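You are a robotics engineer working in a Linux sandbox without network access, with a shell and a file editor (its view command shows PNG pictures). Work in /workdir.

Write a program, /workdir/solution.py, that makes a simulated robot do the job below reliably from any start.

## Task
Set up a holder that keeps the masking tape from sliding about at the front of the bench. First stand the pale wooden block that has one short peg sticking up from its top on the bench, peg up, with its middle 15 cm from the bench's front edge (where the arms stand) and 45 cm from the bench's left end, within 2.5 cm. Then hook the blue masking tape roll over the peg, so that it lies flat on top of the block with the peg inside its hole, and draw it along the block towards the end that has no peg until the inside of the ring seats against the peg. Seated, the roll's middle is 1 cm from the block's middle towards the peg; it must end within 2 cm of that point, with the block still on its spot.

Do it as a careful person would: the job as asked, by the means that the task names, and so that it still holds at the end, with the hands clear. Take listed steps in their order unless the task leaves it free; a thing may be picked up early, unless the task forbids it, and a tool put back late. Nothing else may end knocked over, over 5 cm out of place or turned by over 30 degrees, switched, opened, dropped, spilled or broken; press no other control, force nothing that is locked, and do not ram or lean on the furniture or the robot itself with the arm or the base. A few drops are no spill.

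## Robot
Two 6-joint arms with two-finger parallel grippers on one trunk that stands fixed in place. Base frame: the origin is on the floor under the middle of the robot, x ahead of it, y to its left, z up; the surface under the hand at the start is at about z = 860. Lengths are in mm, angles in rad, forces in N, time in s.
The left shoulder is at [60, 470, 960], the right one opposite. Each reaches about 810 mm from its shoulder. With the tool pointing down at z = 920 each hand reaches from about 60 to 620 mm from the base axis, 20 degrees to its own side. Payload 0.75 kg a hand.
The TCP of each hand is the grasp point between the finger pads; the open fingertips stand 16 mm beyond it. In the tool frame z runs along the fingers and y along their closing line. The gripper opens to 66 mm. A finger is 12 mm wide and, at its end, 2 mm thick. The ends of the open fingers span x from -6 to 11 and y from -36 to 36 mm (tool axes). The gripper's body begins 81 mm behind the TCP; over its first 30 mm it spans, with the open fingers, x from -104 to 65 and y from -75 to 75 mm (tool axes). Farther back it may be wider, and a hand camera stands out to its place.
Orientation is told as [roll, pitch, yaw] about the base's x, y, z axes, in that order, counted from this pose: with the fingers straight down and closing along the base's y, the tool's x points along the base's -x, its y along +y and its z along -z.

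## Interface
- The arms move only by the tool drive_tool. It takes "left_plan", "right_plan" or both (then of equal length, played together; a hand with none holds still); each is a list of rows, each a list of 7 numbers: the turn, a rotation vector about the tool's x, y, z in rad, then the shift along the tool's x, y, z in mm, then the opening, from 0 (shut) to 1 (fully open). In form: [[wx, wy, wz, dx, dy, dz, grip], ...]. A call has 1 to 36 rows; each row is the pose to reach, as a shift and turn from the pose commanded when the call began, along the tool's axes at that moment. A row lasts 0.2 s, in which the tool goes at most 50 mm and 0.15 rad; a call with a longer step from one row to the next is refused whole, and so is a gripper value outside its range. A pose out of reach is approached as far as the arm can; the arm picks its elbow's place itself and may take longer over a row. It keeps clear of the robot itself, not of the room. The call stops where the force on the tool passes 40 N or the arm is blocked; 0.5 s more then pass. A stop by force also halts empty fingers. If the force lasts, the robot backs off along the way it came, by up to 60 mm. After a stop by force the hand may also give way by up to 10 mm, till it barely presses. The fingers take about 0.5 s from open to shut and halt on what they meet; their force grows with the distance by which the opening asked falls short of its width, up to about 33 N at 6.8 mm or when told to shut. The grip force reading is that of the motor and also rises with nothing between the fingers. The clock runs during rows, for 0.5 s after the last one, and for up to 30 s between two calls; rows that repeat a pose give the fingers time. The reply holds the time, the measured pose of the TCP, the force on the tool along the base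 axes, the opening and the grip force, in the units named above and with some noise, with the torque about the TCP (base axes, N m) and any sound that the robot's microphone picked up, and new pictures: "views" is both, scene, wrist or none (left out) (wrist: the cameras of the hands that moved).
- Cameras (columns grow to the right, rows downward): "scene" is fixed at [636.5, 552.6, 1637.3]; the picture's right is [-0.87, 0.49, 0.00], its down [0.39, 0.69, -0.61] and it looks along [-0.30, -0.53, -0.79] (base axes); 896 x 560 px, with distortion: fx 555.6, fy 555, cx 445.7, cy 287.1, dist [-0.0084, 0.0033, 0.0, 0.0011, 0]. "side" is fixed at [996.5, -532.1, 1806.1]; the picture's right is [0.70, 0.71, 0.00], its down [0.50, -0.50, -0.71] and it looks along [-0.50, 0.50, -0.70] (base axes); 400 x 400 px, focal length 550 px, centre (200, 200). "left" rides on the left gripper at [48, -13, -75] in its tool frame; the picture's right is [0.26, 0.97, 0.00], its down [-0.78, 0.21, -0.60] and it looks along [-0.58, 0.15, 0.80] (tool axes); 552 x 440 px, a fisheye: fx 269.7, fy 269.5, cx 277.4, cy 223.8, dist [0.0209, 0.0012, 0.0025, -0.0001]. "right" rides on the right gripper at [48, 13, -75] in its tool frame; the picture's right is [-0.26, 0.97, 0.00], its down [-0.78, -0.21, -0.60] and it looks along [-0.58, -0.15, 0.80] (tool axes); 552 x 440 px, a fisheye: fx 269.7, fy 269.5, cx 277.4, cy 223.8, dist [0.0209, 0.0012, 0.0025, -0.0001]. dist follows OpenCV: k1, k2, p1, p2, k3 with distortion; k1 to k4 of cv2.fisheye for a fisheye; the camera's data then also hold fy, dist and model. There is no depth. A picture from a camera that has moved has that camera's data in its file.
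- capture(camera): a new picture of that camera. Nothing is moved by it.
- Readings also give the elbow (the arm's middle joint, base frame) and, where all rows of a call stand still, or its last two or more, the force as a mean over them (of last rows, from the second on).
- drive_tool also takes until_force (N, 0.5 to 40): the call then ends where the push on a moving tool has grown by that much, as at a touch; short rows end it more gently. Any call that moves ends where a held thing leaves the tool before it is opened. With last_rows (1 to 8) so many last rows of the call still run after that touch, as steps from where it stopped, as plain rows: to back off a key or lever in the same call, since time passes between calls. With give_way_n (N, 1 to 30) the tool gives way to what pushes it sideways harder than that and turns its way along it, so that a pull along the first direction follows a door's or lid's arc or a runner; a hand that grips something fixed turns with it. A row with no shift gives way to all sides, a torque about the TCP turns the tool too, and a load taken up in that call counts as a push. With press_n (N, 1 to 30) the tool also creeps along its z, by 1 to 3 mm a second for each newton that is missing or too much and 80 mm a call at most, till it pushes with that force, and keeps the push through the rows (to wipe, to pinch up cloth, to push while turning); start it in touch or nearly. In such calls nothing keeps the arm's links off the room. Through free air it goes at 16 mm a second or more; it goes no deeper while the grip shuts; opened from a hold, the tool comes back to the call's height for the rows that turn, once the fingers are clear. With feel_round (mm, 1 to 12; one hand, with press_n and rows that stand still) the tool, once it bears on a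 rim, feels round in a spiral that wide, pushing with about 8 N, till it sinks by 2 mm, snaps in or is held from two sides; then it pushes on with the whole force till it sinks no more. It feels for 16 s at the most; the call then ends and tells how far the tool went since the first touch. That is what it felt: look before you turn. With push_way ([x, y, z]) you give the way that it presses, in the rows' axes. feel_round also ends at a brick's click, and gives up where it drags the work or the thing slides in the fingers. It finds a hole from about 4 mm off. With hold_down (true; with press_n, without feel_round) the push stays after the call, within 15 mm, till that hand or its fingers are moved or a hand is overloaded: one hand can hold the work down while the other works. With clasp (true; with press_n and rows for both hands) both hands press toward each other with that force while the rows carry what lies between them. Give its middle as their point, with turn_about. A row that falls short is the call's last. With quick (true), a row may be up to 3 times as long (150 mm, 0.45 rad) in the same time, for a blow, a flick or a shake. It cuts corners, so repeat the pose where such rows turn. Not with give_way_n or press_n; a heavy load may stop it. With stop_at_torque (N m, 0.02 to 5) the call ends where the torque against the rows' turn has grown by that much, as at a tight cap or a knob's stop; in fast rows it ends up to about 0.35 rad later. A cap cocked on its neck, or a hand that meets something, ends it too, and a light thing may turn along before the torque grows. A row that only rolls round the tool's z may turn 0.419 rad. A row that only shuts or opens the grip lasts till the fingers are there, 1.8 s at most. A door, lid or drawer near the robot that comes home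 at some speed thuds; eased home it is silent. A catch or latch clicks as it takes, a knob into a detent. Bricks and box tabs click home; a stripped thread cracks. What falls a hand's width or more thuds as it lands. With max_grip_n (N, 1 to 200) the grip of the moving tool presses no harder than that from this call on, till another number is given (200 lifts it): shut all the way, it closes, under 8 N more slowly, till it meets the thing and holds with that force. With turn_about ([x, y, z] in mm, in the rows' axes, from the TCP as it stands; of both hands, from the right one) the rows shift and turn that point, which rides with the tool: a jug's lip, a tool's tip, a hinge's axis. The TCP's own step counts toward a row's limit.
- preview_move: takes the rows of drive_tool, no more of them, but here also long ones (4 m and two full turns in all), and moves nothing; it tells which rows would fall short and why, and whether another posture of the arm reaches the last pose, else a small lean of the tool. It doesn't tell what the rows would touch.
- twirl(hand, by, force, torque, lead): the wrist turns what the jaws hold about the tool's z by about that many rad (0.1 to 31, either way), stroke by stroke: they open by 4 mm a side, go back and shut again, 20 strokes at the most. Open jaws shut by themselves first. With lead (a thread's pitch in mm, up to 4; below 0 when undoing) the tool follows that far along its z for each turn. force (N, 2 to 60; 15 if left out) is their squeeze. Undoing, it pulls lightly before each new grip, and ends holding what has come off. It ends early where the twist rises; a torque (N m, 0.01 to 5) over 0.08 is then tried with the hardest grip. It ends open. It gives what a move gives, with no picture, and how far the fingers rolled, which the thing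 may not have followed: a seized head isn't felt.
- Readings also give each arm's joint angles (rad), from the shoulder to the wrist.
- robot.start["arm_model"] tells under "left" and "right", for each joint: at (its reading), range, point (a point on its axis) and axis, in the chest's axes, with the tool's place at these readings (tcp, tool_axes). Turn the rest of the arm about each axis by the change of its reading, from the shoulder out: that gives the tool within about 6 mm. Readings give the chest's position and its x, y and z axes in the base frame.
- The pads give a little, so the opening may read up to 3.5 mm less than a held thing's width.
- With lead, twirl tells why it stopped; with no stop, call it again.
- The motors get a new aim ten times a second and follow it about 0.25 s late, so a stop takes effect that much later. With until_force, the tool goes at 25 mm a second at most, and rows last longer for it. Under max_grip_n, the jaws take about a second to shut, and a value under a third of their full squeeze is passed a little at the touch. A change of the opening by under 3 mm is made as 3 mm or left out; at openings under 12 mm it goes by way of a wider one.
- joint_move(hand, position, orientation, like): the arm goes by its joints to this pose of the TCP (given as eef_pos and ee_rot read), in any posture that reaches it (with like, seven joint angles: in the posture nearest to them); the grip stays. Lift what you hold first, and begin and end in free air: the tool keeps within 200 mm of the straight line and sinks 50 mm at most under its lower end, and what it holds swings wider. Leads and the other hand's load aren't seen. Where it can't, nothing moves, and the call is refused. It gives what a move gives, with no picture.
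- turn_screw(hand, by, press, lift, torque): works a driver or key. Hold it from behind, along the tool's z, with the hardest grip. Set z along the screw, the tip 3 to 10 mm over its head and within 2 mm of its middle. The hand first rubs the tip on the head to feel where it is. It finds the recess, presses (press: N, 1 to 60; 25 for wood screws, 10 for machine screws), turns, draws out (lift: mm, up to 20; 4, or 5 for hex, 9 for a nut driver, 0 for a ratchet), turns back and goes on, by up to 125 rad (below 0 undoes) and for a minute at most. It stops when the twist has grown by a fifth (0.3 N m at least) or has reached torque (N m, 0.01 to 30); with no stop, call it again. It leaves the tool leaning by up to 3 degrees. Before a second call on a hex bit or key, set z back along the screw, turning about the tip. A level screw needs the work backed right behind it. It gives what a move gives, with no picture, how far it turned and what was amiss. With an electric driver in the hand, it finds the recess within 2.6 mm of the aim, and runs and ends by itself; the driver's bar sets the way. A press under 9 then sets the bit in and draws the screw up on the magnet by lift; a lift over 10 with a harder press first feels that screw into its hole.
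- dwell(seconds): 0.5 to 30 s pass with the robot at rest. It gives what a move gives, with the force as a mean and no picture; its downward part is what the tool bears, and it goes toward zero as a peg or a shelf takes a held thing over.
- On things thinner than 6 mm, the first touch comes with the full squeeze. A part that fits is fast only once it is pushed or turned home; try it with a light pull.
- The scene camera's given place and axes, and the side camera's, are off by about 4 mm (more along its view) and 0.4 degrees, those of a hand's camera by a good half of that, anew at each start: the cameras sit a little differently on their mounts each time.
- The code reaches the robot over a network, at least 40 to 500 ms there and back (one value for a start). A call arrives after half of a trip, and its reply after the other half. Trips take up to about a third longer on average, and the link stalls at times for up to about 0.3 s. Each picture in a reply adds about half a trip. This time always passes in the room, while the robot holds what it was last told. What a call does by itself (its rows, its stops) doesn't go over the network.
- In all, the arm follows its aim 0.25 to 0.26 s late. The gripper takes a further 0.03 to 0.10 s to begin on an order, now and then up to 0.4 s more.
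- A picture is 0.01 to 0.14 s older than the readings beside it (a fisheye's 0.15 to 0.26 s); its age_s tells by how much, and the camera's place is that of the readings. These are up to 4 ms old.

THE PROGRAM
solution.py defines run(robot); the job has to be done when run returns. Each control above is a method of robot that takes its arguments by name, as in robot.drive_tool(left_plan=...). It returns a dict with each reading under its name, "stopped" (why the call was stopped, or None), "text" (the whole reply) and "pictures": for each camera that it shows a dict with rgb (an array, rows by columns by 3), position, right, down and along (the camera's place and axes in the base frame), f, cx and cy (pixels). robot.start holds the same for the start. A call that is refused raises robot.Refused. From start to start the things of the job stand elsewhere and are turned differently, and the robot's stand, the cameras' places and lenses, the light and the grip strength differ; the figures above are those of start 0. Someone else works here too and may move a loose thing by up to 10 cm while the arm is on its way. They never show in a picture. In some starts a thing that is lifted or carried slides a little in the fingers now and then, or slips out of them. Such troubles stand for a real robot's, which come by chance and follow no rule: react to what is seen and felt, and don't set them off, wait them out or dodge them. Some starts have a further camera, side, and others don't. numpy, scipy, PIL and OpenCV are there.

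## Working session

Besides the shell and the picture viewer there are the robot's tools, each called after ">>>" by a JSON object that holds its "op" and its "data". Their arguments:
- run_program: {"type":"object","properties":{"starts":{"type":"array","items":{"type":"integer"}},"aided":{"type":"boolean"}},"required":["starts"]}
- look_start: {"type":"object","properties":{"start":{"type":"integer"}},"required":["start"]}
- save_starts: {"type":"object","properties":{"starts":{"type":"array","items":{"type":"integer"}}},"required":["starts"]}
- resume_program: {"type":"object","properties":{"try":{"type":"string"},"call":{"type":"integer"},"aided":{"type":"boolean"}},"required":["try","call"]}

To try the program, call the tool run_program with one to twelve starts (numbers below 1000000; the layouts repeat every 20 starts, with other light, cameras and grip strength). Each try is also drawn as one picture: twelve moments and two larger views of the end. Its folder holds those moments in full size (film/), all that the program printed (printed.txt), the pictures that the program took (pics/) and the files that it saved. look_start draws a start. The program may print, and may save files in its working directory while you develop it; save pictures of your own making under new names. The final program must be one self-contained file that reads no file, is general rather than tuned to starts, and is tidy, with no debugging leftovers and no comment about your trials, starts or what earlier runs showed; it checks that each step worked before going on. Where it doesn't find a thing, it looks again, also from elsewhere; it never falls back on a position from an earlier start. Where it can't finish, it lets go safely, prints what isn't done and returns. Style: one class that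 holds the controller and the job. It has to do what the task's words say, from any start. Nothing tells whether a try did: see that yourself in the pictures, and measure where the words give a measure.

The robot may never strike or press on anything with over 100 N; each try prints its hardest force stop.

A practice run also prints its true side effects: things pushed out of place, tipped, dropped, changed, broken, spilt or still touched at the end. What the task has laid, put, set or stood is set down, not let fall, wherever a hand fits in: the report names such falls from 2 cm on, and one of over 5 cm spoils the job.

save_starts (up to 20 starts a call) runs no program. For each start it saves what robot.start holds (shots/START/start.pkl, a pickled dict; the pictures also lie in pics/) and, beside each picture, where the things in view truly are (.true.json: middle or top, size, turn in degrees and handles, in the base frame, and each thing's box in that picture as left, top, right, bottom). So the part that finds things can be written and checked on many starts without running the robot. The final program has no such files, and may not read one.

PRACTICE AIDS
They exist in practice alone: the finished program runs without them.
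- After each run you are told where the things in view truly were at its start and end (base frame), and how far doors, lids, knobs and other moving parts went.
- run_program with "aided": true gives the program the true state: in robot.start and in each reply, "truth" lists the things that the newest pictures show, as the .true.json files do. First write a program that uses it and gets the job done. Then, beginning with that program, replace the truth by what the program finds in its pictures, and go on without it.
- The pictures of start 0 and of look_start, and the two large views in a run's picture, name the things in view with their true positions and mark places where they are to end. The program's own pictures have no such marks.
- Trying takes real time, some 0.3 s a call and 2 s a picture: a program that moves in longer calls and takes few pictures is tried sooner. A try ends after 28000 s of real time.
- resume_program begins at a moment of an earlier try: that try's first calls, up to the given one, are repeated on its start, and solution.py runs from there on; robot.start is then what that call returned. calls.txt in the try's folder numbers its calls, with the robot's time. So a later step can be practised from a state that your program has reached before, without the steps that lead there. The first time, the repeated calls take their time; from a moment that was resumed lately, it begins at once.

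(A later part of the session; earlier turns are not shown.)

```bash
cd /workdir && python3 -c "
import pickle,json,numpy as np
for i in range(20):
    s=pickle.load(open(f'shots/{i}/start.pkl','rb'))
    print('---',i,list(s['pictures']),s['left_eef_pos'],s['right_eef_pos'],s['chest position'], s['pictures']['scene']['position'],s['pictures']['scene']['along'],s['pictures']['scene']['f'])
    seen={}
    for c in s['pictures']:
        for t in json.load(open(f'shots/{i}/pics/000_{c}.true.json'))['things']:
            t.pop('box',None)
            seen[t['name']]=t
    for t in seen.values(): print('   ',t)
"
python3 -c "
import pickle,cv2,numpy as np
for k in range(0,20,4):
    ims=[]
    for i in range(k,k+4):
        s=pickle.load(open(f'/workdir/shots/{i}/start.pkl','rb'))
        im=s['pictures']['scene']['rgb'][:,:,::-1].copy()
        cv2.putText(im,str(i),(10,30),0,1,(0,0,255),2)
        ims.append(im)
    cv2.imwrite(f'/tmp/m{k}.png',np.vstack([np.hstack(ims[:2]),np.hstack(ims[2:])]))
"
```

```text
--- 0 ['scene', 'right', 'left', 'side'] [317.7, 157.0, 1051.0] [335.4, -114.1, 1050.0] [0.1, -0.1, 960.2] [ 636.5  552.6 1637.3] [-0.298  -0.533  -0.7919] 555.6
    {'name': 'dowelled rail', 'centre': [456.0, -132.0, 880.0], 'size': [160.0, 50.0, 40.0], 'yaw': -90.0, 'tilt': 0, 'foot_top_z': [860.0, 900.0]}
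    {'name': 'front of the bench', 'top': [450.0, -450.0, 860.0], 'size': [1700.0, 230.0], 'yaw': -90.0}
    {'name': 'masking tape', 'centre': [570.0, 314.0, 872.0], 'size': [112.0, 112.0, 25.0], 'yaw': -14.0, 'tilt': 0, 'foot_top_z': [860.0, 885.0]}
    {'name': 'dowel peg', 'centre': [456.0, -172.0, 900.0], 'moves': 'slides', 'axis': [0.0, 0.0, -1.0], 'now': 0.0, 'shut_open': [0.0, 18.0]}
    {'name': 'bench dog', 'centre': [650.0, 75.0, 886.0], 'size': [23.0, 23.0, 52.0], 'yaw': -90.0, 'tilt': 180, 'foot_top_z': [860.0, 912.0]}
    {'name': 'pine lid panel', 'centre': [746.0, -125.0, 868.0], 'size': [170.0, 120.0, 16.0], 'yaw': -90.0, 'tilt': 0, 'foot_top_z': [860.0, 876.0]}
--- 1 ['scene', 'right', 'left', 'side'] [337.6, 108.0, 1051.1] [294.8, -195.7, 1126.1] [-0.1, -0.1, 959.9] [ 999.2 -685.5 1621.1] [-0.604   0.5767 -0.5501] 760.4
    {'name': 'dowelled rail', 'centre': [354.0, -218.0, 880.0], 'size': [160.0, 50.0, 40.0], 'yaw': -90.0, 'tilt': 0, 'foot_top_z': [860.0, 900.0]}
    {'name': 'front of the bench', 'top': [400.0, -500.0, 860.0], 'size': [1700.0, 230.0], 'yaw': -90.0}
    {'name': 'masking tape', 'centre': [436.0, 247.0, 872.0], 'size': [112.0, 112.0, 25.0], 'yaw': -89.0, 'tilt': 0, 'foot_top_z': [860.0, 885.0]}
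    {'name': 'dowel peg', 'centre': [354.0, -258.0, 900.0], 'moves': 'slides', 'axis': [0.0, 0.0, -1.0], 'now': 0.0, 'shut_open': [0.0, 18.0]}
    {'name': 'bench dog', 'centre': [600.0, 25.0, 886.0], 'size': [23.0, 23.0, 52.0], 'yaw': -90.0, 'tilt': 180, 'foot_top_z': [860.0, 912.0]}
    {'name': 'pine lid panel', 'centre': [551.0, -175.0, 868.0], 'size': [170.0, 120.0, 16.0], 'yaw': -90.0, 'tilt': 0, 'foot_top_z': [860.0, 876.0]}
    {'name': 'walnut panel', 'centre': [546.0, -365.0, 868.0], 'size': [170.0, 120.0, 16.0], 'yaw': -90.0, 'tilt': 0, 'foot_top_z': [860.0, 876.0]}
--- 2 ['scene', 'right', 'left', 'side'] [284.7, 56.5, 1049.6] [350.3, -228.8, 1051.8] [0.1, 0.1, 960.0] [ 986.3  628.1 1615.4] [-0.6445 -0.5317 -0.5494] 760.4
    {'name': 'dowelled rail', 'centre': [343.0, -187.0, 880.0], 'size': [160.0, 50.0, 40.0], 'yaw': -90.0, 'tilt': 0, 'foot_top_z': [860.0, 900.0]}
    {'name': 'front of the bench', 'top': [400.0, -550.0, 860.0], 'size': [1700.0, 230.0], 'yaw': -90.0}
    {'name': 'masking tape', 'centre': [377.0, 217.0, 872.0], 'size': [112.0, 112.0, 25.0], 'yaw': 1.0, 'tilt': 0, 'foot_top_z': [860.0, 885.0]}
    {'name': 'dowel peg', 'centre': [343.0, -227.0, 900.0], 'moves': 'slides', 'axis': [0.0, 0.0, -1.0], 'now': 0.0, 'shut_open': [0.0, 18.0]}
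    {'name': 'pine lid panel', 'centre': [546.0, -225.0, 868.0], 'size': [170.0, 120.0, 16.0], 'yaw': -90.0, 'tilt': 0, 'foot_top_z': [860.0, 876.0]}
    {'name': 'walnut panel', 'centre': [541.0, -415.0, 868.0], 'size': [170.0, 120.0, 16.0], 'yaw': -90.0, 'tilt': 0, 'foot_top_z': [860.0, 876.0]}
    {'name': 'bench dog', 'centre': [600.0, -25.0, 886.0], 'size': [23.0, 23.0, 52.0], 'yaw': -90.0, 'tilt': 180, 'foot_top_z': [860.0, 912.0]}
    {'name': 'sanding block', 'centre': [516.0, -565.0, 875.0], 'size': [110.0, 62.0, 30.0], 'yaw': -19.0, 'tilt': 0, 'foot_top_z': [860.0, 890.0]}
    {'name': 'top drawer unit drawer', 'centre': [508.0, -320.0, 650.0], 'handles': [[270.0, -320.0, 662.0]], 'moves': 'slides', 'axis': [-1.0, 0.0, 0.0], 'now': 0.0, 'shut_open': [0.0, 445.0]}
--- 3 ['scene', 'right', 'left', 'side'] [302.2, 185.1, 1087.4] [336.2, -110.8, 1050.2] [0.1, -0.2, 959.8] [ 865.5  419.5 1499.6] [-0.6958 -0.3831 -0.6075] 760.4
    {'name': 'dowelled rail', 'centre': [414.0, -96.0, 880.0], 'size': [160.0, 50.0, 40.0], 'yaw': -90.0, 'tilt': 0, 'foot_top_z': [860.0, 900.0]}
    {'name': 'front of the bench', 'top': [400.0, -500.0, 860.0], 'size': [1700.0, 230.0], 'yaw': -90.0}
    {'name': 'masking tape', 'centre': [348.0, 333.0, 872.0], 'size': [112.0, 112.0, 25.0], 'yaw': -134.0, 'tilt': 0, 'foot_top_z': [860.0, 885.0]}
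    {'name': 'dowel peg', 'centre': [414.0, -136.0, 900.0], 'moves': 'slides', 'axis': [0.0, 0.0, -1.0], 'now': 0.0, 'shut_open': [0.0, 18.0]}
    {'name': 'pine lid panel', 'centre': [560.0, -175.0, 868.0], 'size': [170.0, 120.0, 16.0], 'yaw': -90.0, 'tilt': 0, 'foot_top_z': [860.0, 876.0]}
    {'name': 'bench dog', 'centre': [600.0, 25.0, 886.0], 'size': [23.0, 23.0, 52.0], 'yaw': -90.0, 'tilt': 180, 'foot_top_z': [860.0, 912.0]}
    {'name': 'walnut panel', 'centre': [555.0, -365.0, 868.0], 'size': [170.0, 120.0, 16.0], 'yaw': -90.0, 'tilt': 0, 'foot_top_z': [860.0, 876.0]}
--- 4 ['scene', 'right', 'left', 'side'] [315.1, 161.7, 1103.3] [331.1, -714.5, 1063.9] [-0.2, -0.0, 960.0] [1082.5  386.2 2004.5] [-0.541  -0.3577 -0.7612] 760.4
    {'name': 'dowelled rail', 'centre': [465.0, -143.0, 880.0], 'size': [160.0, 50.0, 40.0], 'yaw': -90.0, 'tilt': 0, 'foot_top_z': [860.0, 900.0]}
    {'name': 'front of the bench', 'top': [400.0, -500.0, 860.0], 'size': [1700.0, 230.0], 'yaw': -90.0}
    {'name': 'masking tape', 'centre': [412.0, 274.0, 872.0], 'size': [112.0, 112.0, 25.0], 'yaw': -49.0, 'tilt': 0, 'foot_top_z': [860.0, 885.0]}
    {'name': 'pegged walnut rail', 'centre': [652.0, -772.0, 871.0], 'size': [114.0, 45.0, 22.0], 'yaw': 7.0, 'tilt': 0, 'foot_top_z': [860.0, 882.0]}
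    {'name': 'oil dish', 'centre': [610.0, -557.0, 875.0], 'size': [83.0, 83.0, 30.0], 'yaw': -82.0, 'tilt': 0, 'foot_top_z': [860.0, 890.0]}
    {'name': 'bench dog', 'centre': [600.0, 25.0, 886.0], 'size': [23.0, 23.0, 52.0], 'yaw': -90.0, 'tilt': 180, 'foot_top_z': [860.0, 912.0]}
    {'name': 'pegged pine rail', 'centre': [692.0, -687.0, 871.0], 'size': [114.0, 45.0, 22.0], 'yaw': -6.0, 'tilt': 0, 'foot_top_z': [860.0, 882.0]}
    {'name': 'dowel peg', 'centre': [465.0, -183.0, 900.0], 'moves': 'slides', 'axis': [0.0, 0.0, -1.0], 'now': 0.0, 'shut_open': [0.0, 18.0]}
    {'name': 'wax tin lid', 'centre': [620.0, -990.0, 883.0], 'size': [86.0, 84.0, 9.0], 'yaw': -80.0, 'tilt': 0, 'foot_top_z': [878.0, 887.0]}
    {'name': 'sanding block', 'centre': [625.0, -452.0, 875.0], 'size': [110.0, 62.0, 30.0], 'yaw': -19.0, 'tilt': 0, 'foot_top_z': [860.0, 890.0]}
    {'name': 'wax tin', 'centre': [620.0, -990.0, 872.0], 'size': [80.0, 80.0, 24.0], 'yaw': -80.0, 'tilt': 0, 'foot_top_z': [860.0, 884.0]}
--- 5 ['scene', 'right', 'left', 'side'] [281.7, 69.9, 1050.6] [353.2, -223.7, 1074.9] [-0.1, 0.1, 960.2] [ 660.4 -568.5 1515.8] [-0.4412  0.6018 -0.6657] 608.2
    {'name': 'dowelled rail', 'centre': [389.0, -258.0, 880.0], 'size': [160.0, 50.0, 40.0], 'yaw': -90.0, 'tilt': 0, 'foot_top_z': [860.0, 900.0]}
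    {'name': 'front of the bench', 'top': [450.0, -550.0, 860.0], 'size': [1700.0, 230.0], 'yaw': -90.0}
    {'name': 'masking tape', 'centre': [403.0, 226.0, 872.0], 'size': [112.0, 112.0, 25.0], 'yaw': -117.0, 'tilt': 0, 'foot_top_z': [860.0, 885.0]}
    {'name': 'dowel peg', 'centre': [389.0, -298.0, 900.0], 'moves': 'slides', 'axis': [0.0, 0.0, -1.0], 'now': 0.0, 'shut_open': [0.0, 18.0]}
    {'name': 'bench dog', 'centre': [650.0, -25.0, 886.0], 'size': [23.0, 23.0, 52.0], 'yaw': -90.0, 'tilt': 180, 'foot_top_z': [860.0, 912.0]}
    {'name': 'pine lid panel', 'centre': [705.0, -257.0, 868.0], 'size': [170.0, 120.0, 16.0], 'yaw': -90.0, 'tilt': 0, 'foot_top_z': [860.0, 876.0]}
--- 6 ['scene', 'right', 'left', 'side'] [298.1, 192.1, 1108.8] [362.4, -673.6, 1057.1] [0.1, 0.1, 960.0] [ 695.9 -723.1 1797.3] [-0.2404  0.6872 -0.6855] 760.4
    {'name': 'dowelled rail', 'centre': [516.0, -23.0, 880.0], 'size': [160.0, 50.0, 40.0], 'yaw': -90.0, 'tilt': 0, 'foot_top_z': [860.0, 900.0]}
    {'name': 'front of the bench', 'top': [450.0, -450.0, 860.0], 'size': [1700.0, 230.0], 'yaw': -90.0}
    {'name': 'masking tape', 'centre': [560.0, 279.0, 872.0], 'size': [112.0, 112.0, 25.0], 'yaw': 95.0, 'tilt': 0, 'foot_top_z': [860.0, 885.0]}
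    {'name': 'oil dish', 'centre': [660.0, -603.0, 875.0], 'size': [83.0, 83.0, 30.0], 'yaw': -82.0, 'tilt': 0, 'foot_top_z': [860.0, 890.0]}
    {'name': 'dowel peg', 'centre': [516.0, -63.0, 900.0], 'moves': 'slides', 'axis': [0.0, 0.0, -1.0], 'now': 0.0, 'shut_open': [0.0, 18.0]}
    {'name': 'sanding block', 'centre': [675.0, -498.0, 875.0], 'size': [110.0, 62.0, 30.0], 'yaw': -19.0, 'tilt': 0, 'foot_top_z': [860.0, 890.0]}
    {'name': 'pegged walnut rail', 'centre': [702.0, -828.0, 871.0], 'size': [114.0, 45.0, 22.0], 'yaw': 7.0, 'tilt': 0, 'foot_top_z': [860.0, 882.0]}
    {'name': 'pegged pine rail', 'centre': [742.0, -733.0, 871.0], 'size': [114.0, 45.0, 22.0], 'yaw': -6.0, 'tilt': 0, 'foot_top_z': [860.0, 882.0]}
    {'name': 'bench dog', 'centre': [650.0, 75.0, 886.0], 'size': [23.0, 23.0, 52.0], 'yaw': -90.0, 'tilt': 180, 'foot_top_z': [860.0, 912.0]}
    {'name': 'wax tin lid', 'centre': [670.0, -940.0, 883.0], 'size': [86.0, 84.0, 9.0], 'yaw': -80.0, 'tilt': 0, 'foot_top_z': [878.0, 887.0]}
--- 7 ['scene', 'right', 'left', 'side'] [319.6, 152.7, 1050.9] [338.3, -104.9, 1050.1] [0.1, 0.1, 960.1] [ 894.3  153.9 1499.9] [-0.7584 -0.0803 -0.6468] 746.3
    {'name': 'dowelled rail', 'centre': [362.0, -86.0, 880.0], 'size': [160.0, 50.0, 40.0], 'yaw': -90.0, 'tilt': 0, 'foot_top_z': [860.0, 900.0]}
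    {'name': 'front of the bench', 'top': [450.0, -500.0, 860.0], 'size': [1700.0, 230.0], 'yaw': -90.0}
    {'name': 'masking tape', 'centre': [412.0, 290.0, 872.0], 'size': [112.0, 112.0, 25.0], 'yaw': 70.0, 'tilt': 0, 'foot_top_z': [860.0, 885.0]}
    {'name': 'dowel peg', 'centre': [362.0, -126.0, 900.0], 'moves': 'slides', 'axis': [0.0, 0.0, -1.0], 'now': 0.0, 'shut_open': [0.0, 18.0]}
    {'name': 'pine lid panel', 'centre': [604.0, -175.0, 868.0], 'size': [170.0, 120.0, 16.0], 'yaw': -90.0, 'tilt': 0, 'foot_top_z': [860.0, 876.0]}
    {'name': 'bench dog', 'centre': [650.0, 25.0, 886.0], 'size': [23.0, 23.0, 52.0], 'yaw': -90.0, 'tilt': 180, 'foot_top_z': [860.0, 912.0]}
    {'name': 'walnut panel', 'centre': [599.0, -365.0, 868.0], 'size': [170.0, 120.0, 16.0], 'yaw': -90.0, 'tilt': 0, 'foot_top_z': [860.0, 876.0]}
--- 8 ['scene', 'right', 'left', 'side'] [286.7, 44.2, 1050.1] [362.5, -208.8, 1052.0] [-0.0, -0.1, 959.9] [ 719.9  255.1 1615.5] [-0.5083 -0.3404 -0.791 ] 639.8
    {'name': 'dowelled rail', 'centre': [401.0, -224.0, 880.0], 'size': [160.0, 50.0, 40.0], 'yaw': -90.0, 'tilt': 0, 'foot_top_z': [860.0, 900.0]}
    {'name': 'front of the bench', 'top': [450.0, -550.0, 860.0], 'size': [1700.0, 230.0], 'yaw': -90.0}
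    {'name': 'masking tape', 'centre': [473.0, 152.0, 872.0], 'size': [112.0, 112.0, 25.0], 'yaw': 85.0, 'tilt': 0, 'foot_top_z': [860.0, 885.0]}
    {'name': 'dowel peg', 'centre': [401.0, -264.0, 900.0], 'moves': 'slides', 'axis': [0.0, 0.0, -1.0], 'now': 0.0, 'shut_open': [0.0, 18.0]}
    {'name': 'bench dog', 'centre': [650.0, -25.0, 886.0], 'size': [23.0, 23.0, 52.0], 'yaw': -90.0, 'tilt': 180, 'foot_top_z': [860.0, 912.0]}
    {'name': 'pine lid panel', 'centre': [705.0, -253.0, 868.0], 'size': [170.0, 120.0, 16.0], 'yaw': -90.0, 'tilt': 0, 'foot_top_z': [860.0, 876.0]}
--- 9 ['scene', 'right', 'left', 'side'] [303.6, 183.7, 1092.1] [278.7, -82.8, 1074.5] [0.1, -0.0, 960.0] [ 907.8   10.2 1473.7] [-0.795   0.1403 -0.5902] 760.4
    {'name': 'dowelled rail', 'centre': [308.0, -96.0, 880.0], 'size': [160.0, 50.0, 40.0], 'yaw': -90.0, 'tilt': 0, 'foot_top_z': [860.0, 900.0]}
    {'name': 'masking tape', 'centre': [375.0, 345.0, 872.0], 'size': [112.0, 112.0, 25.0], 'yaw': 163.0, 'tilt': 0, 'foot_top_z': [860.0, 885.0]}
    {'name': 'dowel peg', 'centre': [308.0, -136.0, 900.0], 'moves': 'slides', 'axis': [0.0, 0.0, -1.0], 'now': 0.0, 'shut_open': [0.0, 18.0]}
    {'name': 'pine lid panel', 'centre': [554.0, -175.0, 868.0], 'size': [170.0, 120.0, 16.0], 'yaw': -90.0, 'tilt': 0, 'foot_top_z': [860.0, 876.0]}
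    {'name': 'bench dog', 'centre': [600.0, 25.0, 886.0], 'size': [23.0, 23.0, 52.0], 'yaw': -90.0, 'tilt': 180, 'foot_top_z': [860.0, 912.0]}
--- 10 ['scene', 'right', 'left', 'side'] [332.9, 121.5, 1050.9] [332.6, -121.3, 1050.6] [-0.1, 0.0, 960.1] [ 775.8 -479.5 1462.8] [-0.5641  0.5586 -0.6081] 643.6
    {'name': 'dowelled rail', 'centre': [427.0, -195.0, 880.0], 'size': [160.0, 50.0, 40.0], 'yaw': -90.0, 'tilt': 0, 'foot_top_z': [860.0, 900.0]}
    {'name': 'front of the bench', 'top': [400.0, -500.0, 860.0], 'size': [1700.0, 230.0], 'yaw': -90.0}
    {'name': 'masking tape', 'centre': [384.0, 290.0, 872.0], 'size': [112.0, 112.0, 25.0], 'yaw': 52.0, 'tilt': 0, 'foot_top_z': [860.0, 885.0]}
    {'name': 'dowel peg', 'centre': [427.0, -235.0, 900.0], 'moves': 'slides', 'axis': [0.0, 0.0, -1.0], 'now': 0.0, 'shut_open': [0.0, 18.0]}
    {'name': 'pine lid panel', 'centre': [546.0, -175.0, 868.0], 'size': [170.0, 120.0, 16.0], 'yaw': -90.0, 'tilt': 0, 'foot_top_z': [860.0, 876.0]}
    {'name': 'bench dog', 'centre': [600.0, 25.0, 886.0], 'size': [23.0, 23.0, 52.0], 'yaw': -90.0, 'tilt': 180, 'foot_top_z': [860.0, 912.0]}
    {'name': 'walnut panel', 'centre': [541.0, -365.0, 868.0], 'size': [170.0, 120.0, 16.0], 'yaw': -90.0, 'tilt': 0, 'foot_top_z': [860.0, 876.0]}
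--- 11 ['scene', 'right', 'left', 'side'] [268.6, 110.9, 1093.3] [310.9, -169.3, 1051.5] [-0.1, 0.2, 960.0] [ 796.1  -71.  1657.8] [-0.6086  0.108  -0.7861] 712.8
    {'name': 'dowelled rail', 'centre': [442.0, -188.0, 880.0], 'size': [160.0, 50.0, 40.0], 'yaw': -90.0, 'tilt': 0, 'foot_top_z': [860.0, 900.0]}
    {'name': 'front of the bench', 'top': [350.0, -500.0, 860.0], 'size': [1700.0, 230.0], 'yaw': -90.0}
    {'name': 'masking tape', 'centre': [325.0, 242.0, 872.0], 'size': [112.0, 112.0, 25.0], 'yaw': 85.0, 'tilt': 0, 'foot_top_z': [860.0, 885.0]}
    {'name': 'dowel peg', 'centre': [442.0, -228.0, 900.0], 'moves': 'slides', 'axis': [0.0, 0.0, -1.0], 'now': 0.0, 'shut_open': [0.0, 18.0]}
    {'name': 'pine lid panel', 'centre': [605.0, -115.0, 868.0], 'size': [170.0, 120.0, 16.0], 'yaw': -90.0, 'tilt': 0, 'foot_top_z': [860.0, 876.0]}
    {'name': 'bench dog', 'centre': [550.0, 25.0, 886.0], 'size': [23.0, 23.0, 52.0], 'yaw': -90.0, 'tilt': 180, 'foot_top_z': [860.0, 912.0]}
    {'name': 'walnut panel', 'centre': [600.0, -305.0, 868.0], 'size': [170.0, 120.0, 16.0], 'yaw': -90.0, 'tilt': 0, 'foot_top_z': [860.0, 876.0]}
    {'name': 'sanding block', 'centre': [575.0, -455.0, 875.0], 'size': [110.0, 62.0, 30.0], 'yaw': -19.0, 'tilt': 0, 'foot_top_z': [860.0, 890.0]}
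    {'name': 'top drawer unit drawer', 'centre': [458.0, -270.0, 650.0], 'handles': [[220.0, -270.0, 662.0]], 'moves': 'slides', 'axis': [-1.0, 0.0, 0.0], 'now': 0.0, 'shut_open': [0.0, 445.0]}
--- 12 ['scene', 'right', 'left', 'side'] [261.3, 125.7, 1107.3] [330.8, -127.0, 1050.8] [0.1, 0.1, 959.9] [ 649.5 -329.9 1610.6] [-0.4282  0.4269 -0.7965] 745.6
    {'name': 'dowelled rail', 'centre': [352.0, -144.0, 880.0], 'size': [160.0, 50.0, 40.0], 'yaw': -90.0, 'tilt': 0, 'foot_top_z': [860.0, 900.0]}
    {'name': 'front of the bench', 'top': [450.0, -500.0, 860.0], 'size': [1700.0, 230.0], 'yaw': -90.0}
    {'name': 'masking tape', 'centre': [436.0, 283.0, 872.0], 'size': [112.0, 112.0, 25.0], 'yaw': 168.0, 'tilt': 0, 'foot_top_z': [860.0, 885.0]}
    {'name': 'dowel peg', 'centre': [352.0, -184.0, 900.0], 'moves': 'slides', 'axis': [0.0, 0.0, -1.0], 'now': 0.0, 'shut_open': [0.0, 18.0]}
    {'name': 'pine lid panel', 'centre': [593.0, -175.0, 868.0], 'size': [170.0, 120.0, 16.0], 'yaw': -90.0, 'tilt': 0, 'foot_top_z': [860.0, 876.0]}
    {'name': 'bench dog', 'centre': [650.0, 25.0, 886.0], 'size': [23.0, 23.0, 52.0], 'yaw': -90.0, 'tilt': 180, 'foot_top_z': [860.0, 912.0]}
    {'name': 'walnut panel', 'centre': [588.0, -365.0, 868.0], 'size': [170.0, 120.0, 16.0], 'yaw': -90.0, 'tilt': 0, 'foot_top_z': [860.0, 876.0]}
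--- 13 ['scene', 'right', 'left', 'side'] [305.0, 180.4, 1097.4] [283.9, -55.8, 1050.4] [0.0, 0.2, 959.9] [ 853.  -156.7 1531.1] [-0.6091  0.3739 -0.6994] 760.4
    {'name': 'dowelled rail', 'centre': [413.0, 17.0, 880.0], 'size': [160.0, 50.0, 40.0], 'yaw': -90.0, 'tilt': 0, 'foot_top_z': [860.0, 900.0]}
    {'name': 'front of the bench', 'top': [450.0, -500.0, 860.0], 'size': [1700.0, 230.0], 'yaw': -90.0}
    {'name': 'masking tape', 'centre': [511.0, 329.0, 872.0], 'size': [112.0, 112.0, 25.0], 'yaw': -174.0, 'tilt': 0, 'foot_top_z': [860.0, 885.0]}
    {'name': 'dowel peg', 'centre': [413.0, -23.0, 900.0], 'moves': 'slides', 'axis': [0.0, 0.0, -1.0], 'now': 0.0, 'shut_open': [0.0, 18.0]}
    {'name': 'bench dog', 'centre': [650.0, 25.0, 886.0], 'size': [23.0, 23.0, 52.0], 'yaw': -90.0, 'tilt': 180, 'foot_top_z': [860.0, 912.0]}
--- 14 ['scene', 'right', 'left', 'side'] [334.6, 117.0, 1050.1] [316.0, -160.0, 1051.0] [-0.0, -0.1, 959.9] [ 679.1 -461.4 1492.4] [-0.4821  0.5849 -0.6523] 667.8
    {'name': 'dowelled rail', 'centre': [368.0, -156.0, 880.0], 'size': [160.0, 50.0, 40.0], 'yaw': -90.0, 'tilt': 0, 'foot_top_z': [860.0, 900.0]}
    {'name': 'front of the bench', 'top': [400.0, -500.0, 860.0], 'size': [1700.0, 230.0], 'yaw': -90.0}
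    {'name': 'masking tape', 'centre': [436.0, 287.0, 872.0], 'size': [112.0, 112.0, 25.0], 'yaw': 21.0, 'tilt': 0, 'foot_top_z': [860.0, 885.0]}
    {'name': 'dowel peg', 'centre': [368.0, -196.0, 900.0], 'moves': 'slides', 'axis': [0.0, 0.0, -1.0], 'now': 0.0, 'shut_open': [0.0, 18.0]}
    {'name': 'pine lid panel', 'centre': [543.0, -175.0, 868.0], 'size': [170.0, 120.0, 16.0], 'yaw': -90.0, 'tilt': 0, 'foot_top_z': [860.0, 876.0]}
    {'name': 'bench dog', 'centre': [600.0, 25.0, 886.0], 'size': [23.0, 23.0, 52.0], 'yaw': -90.0, 'tilt': 180, 'foot_top_z': [860.0, 912.0]}
    {'name': 'walnut panel', 'centre': [538.0, -365.0, 868.0], 'size': [170.0, 120.0, 16.0], 'yaw': -90.0, 'tilt': 0, 'foot_top_z': [860.0, 876.0]}
    {'name': 'sanding block', 'centre': [513.0, -515.0, 875.0], 'size': [110.0, 62.0, 30.0], 'yaw': -19.0, 'tilt': 0, 'foot_top_z': [860.0, 890.0]}
--- 15 ['scene', 'right', 'left', 'side'] [337.6, 107.4, 1050.7] [357.7, -217.2, 1051.6] [0.1, -0.1, 960.0] [ 668.2 -484.  1560.7] [-0.4755  0.5289 -0.703 ] 674.1
    {'name': 'dowelled rail', 'centre': [305.0, -252.0, 880.0], 'size': [160.0, 50.0, 40.0], 'yaw': -90.0, 'tilt': 0, 'foot_top_z': [860.0, 900.0]}
    {'name': 'front of the bench', 'top': [400.0, -500.0, 860.0], 'size': [1700.0, 230.0], 'yaw': -90.0}
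    {'name': 'masking tape', 'centre': [432.0, 208.0, 872.0], 'size': [112.0, 112.0, 25.0], 'yaw': -98.0, 'tilt': 0, 'foot_top_z': [860.0, 885.0]}
    {'name': 'dowel peg', 'centre': [305.0, -292.0, 900.0], 'moves': 'slides', 'axis': [0.0, 0.0, -1.0], 'now': 0.0, 'shut_open': [0.0, 18.0]}
    {'name': 'pine lid panel', 'centre': [552.0, -175.0, 868.0], 'size': [170.0, 120.0, 16.0], 'yaw': -90.0, 'tilt': 0, 'foot_top_z': [860.0, 876.0]}
    {'name': 'walnut panel', 'centre': [547.0, -365.0, 868.0], 'size': [170.0, 120.0, 16.0], 'yaw': -90.0, 'tilt': 0, 'foot_top_z': [860.0, 876.0]}
    {'name': 'bench dog', 'centre': [600.0, 25.0, 886.0], 'size': [23.0, 23.0, 52.0], 'yaw': -90.0, 'tilt': 180, 'foot_top_z': [860.0, 912.0]}
    {'name': 'sanding block', 'centre': [522.0, -515.0, 875.0], 'size': [110.0, 62.0, 30.0], 'yaw': -19.0, 'tilt': 0, 'foot_top_z': [860.0, 890.0]}
--- 16 ['scene', 'right', 'left', 'side'] [261.6, 125.6, 1097.4] [275.0, -92.1, 1077.6] [-0.0, -0.1, 960.0] [ 475.1  519.3 1622.8] [-0.2023 -0.5592 -0.804 ] 586.9
    {'name': 'dowelled rail', 'centre': [394.0, -132.0, 880.0], 'size': [160.0, 50.0, 40.0], 'yaw': -90.0, 'tilt': 0, 'foot_top_z': [860.0, 900.0]}
    {'name': 'front of the bench', 'top': [450.0, -500.0, 860.0], 'size': [1700.0, 230.0], 'yaw': -90.0}
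    {'name': 'masking tape', 'centre': [469.0, 259.0, 872.0], 'size': [112.0, 112.0, 25.0], 'yaw': 172.0, 'tilt': 0, 'foot_top_z': [860.0, 885.0]}
    {'name': 'dowel peg', 'centre': [394.0, -172.0, 900.0], 'moves': 'slides', 'axis': [0.0, 0.0, -1.0], 'now': 0.0, 'shut_open': [0.0, 18.0]}
    {'name': 'pine lid panel', 'centre': [610.0, -175.0, 868.0], 'size': [170.0, 120.0, 16.0], 'yaw': -90.0, 'tilt': 0, 'foot_top_z': [860.0, 876.0]}
    {'name': 'bench dog', 'centre': [650.0, 25.0, 886.0], 'size': [23.0, 23.0, 52.0], 'yaw': -90.0, 'tilt': 180, 'foot_top_z': [860.0, 912.0]}
--- 17 ['scene', 'right', 'left', 'side'] [309.2, 173.4, 1081.1] [262.8, -121.9, 1107.9] [0.1, 0.1, 959.9] [1056.3  215.8 1413.7] [-0.8211 -0.181  -0.5413] 759.8
    {'name': 'dowelled rail', 'centre': [460.0, -125.0, 880.0], 'size': [160.0, 50.0, 40.0], 'yaw': -90.0, 'tilt': 0, 'foot_top_z': [860.0, 900.0]}
    {'name': 'front of the bench', 'top': [450.0, -500.0, 860.0], 'size': [1700.0, 230.0], 'yaw': -90.0}
    {'name': 'masking tape', 'centre': [512.0, 277.0, 872.0], 'size': [112.0, 112.0, 25.0], 'yaw': 126.0, 'tilt': 0, 'foot_top_z': [860.0, 885.0]}
    {'name': 'dowel peg', 'centre': [460.0, -165.0, 900.0], 'moves': 'slides', 'axis': [0.0, 0.0, -1.0], 'now': 0.0, 'shut_open': [0.0, 18.0]}
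    {'name': 'pine lid panel', 'centre': [591.0, -175.0, 868.0], 'size': [170.0, 120.0, 16.0], 'yaw': -90.0, 'tilt': 0, 'foot_top_z': [860.0, 876.0]}
    {'name': 'bench dog', 'centre': [650.0, 25.0, 886.0], 'size': [23.0, 23.0, 52.0], 'yaw': -90.0, 'tilt': 180, 'foot_top_z': [860.0, 912.0]}
--- 18 ['scene', 'right', 'left', 'side'] [314.7, 162.2, 1051.0] [335.1, -115.0, 1050.3] [0.1, -0.1, 960.1] [ 674.3 -144.4 1620.7] [-0.4929  0.2817 -0.8232] 719.7
    {'name': 'dowelled rail', 'centre': [391.0, -58.0, 880.0], 'size': [160.0, 50.0, 40.0], 'yaw': -90.0, 'tilt': 0, 'foot_top_z': [860.0, 900.0]}
    {'name': 'front of the bench', 'top': [400.0, -500.0, 860.0], 'size': [1700.0, 230.0], 'yaw': -90.0}
    {'name': 'masking tape', 'centre': [406.0, 239.0, 872.0], 'size': [112.0, 112.0, 25.0], 'yaw': -6.0, 'tilt': 0, 'foot_top_z': [860.0, 885.0]}
    {'name': 'dowel peg', 'centre': [391.0, -98.0, 900.0], 'moves': 'slides', 'axis': [0.0, 0.0, -1.0], 'now': 0.0, 'shut_open': [0.0, 18.0]}
    {'name': 'bench dog', 'centre': [600.0, 25.0, 886.0], 'size': [23.0, 23.0, 52.0], 'yaw': -90.0, 'tilt': 180, 'foot_top_z': [860.0, 912.0]}
    {'name': 'pine lid panel', 'centre': [655.0, -103.0, 868.0], 'size': [170.0, 120.0, 16.0], 'yaw': -90.0, 'tilt': 0, 'foot_top_z': [860.0, 876.0]}
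    {'name': 'walnut panel', 'centre': [655.0, -302.0, 868.0], 'size': [170.0, 120.0, 16.0], 'yaw': -90.0, 'tilt': 0, 'foot_top_z': [860.0, 876.0]}
--- 19 ['scene', 'right', 'left', 'side'] [283.1, 63.5, 1050.0] [324.0, -142.6, 1051.3] [-0.1, 0.0, 960.1] [ 701.3  292.9 1602.7] [-0.487  -0.3667 -0.7927] 648.0
    {'name': 'dowelled rail', 'centre': [414.0, -151.0, 880.0], 'size': [160.0, 50.0, 40.0], 'yaw': -90.0, 'tilt': 0, 'foot_top_z': [860.0, 900.0]}
    {'name': 'front of the bench', 'top': [400.0, -550.0, 860.0], 'size': [1700.0, 230.0], 'yaw': -90.0}
    {'name': 'masking tape', 'centre': [479.0, 165.0, 872.0], 'size': [112.0, 112.0, 25.0], 'yaw': 5.0, 'tilt': 0, 'foot_top_z': [860.0, 885.0]}
    {'name': 'dowel peg', 'centre': [414.0, -191.0, 900.0], 'moves': 'slides', 'axis': [0.0, 0.0, -1.0], 'now': 0.0, 'shut_open': [0.0, 18.0]}
    {'name': 'bench dog', 'centre': [600.0, -25.0, 886.0], 'size': [23.0, 23.0, 52.0], 'yaw': -90.0, 'tilt': 180, 'foot_top_z': [860.0, 912.0]}
    {'name': 'pine lid panel', 'centre': [655.0, -157.0, 868.0], 'size': [170.0, 120.0, 16.0], 'yaw': -90.0, 'tilt': 0, 'foot_top_z': [860.0, 876.0]}
    {'name': 'walnut panel', 'centre': [650.0, -357.0, 868.0], 'size': [170.0, 120.0, 16.0], 'yaw': -90.0, 'tilt': 0, 'foot_top_z': [860.0, 876.0]}
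```

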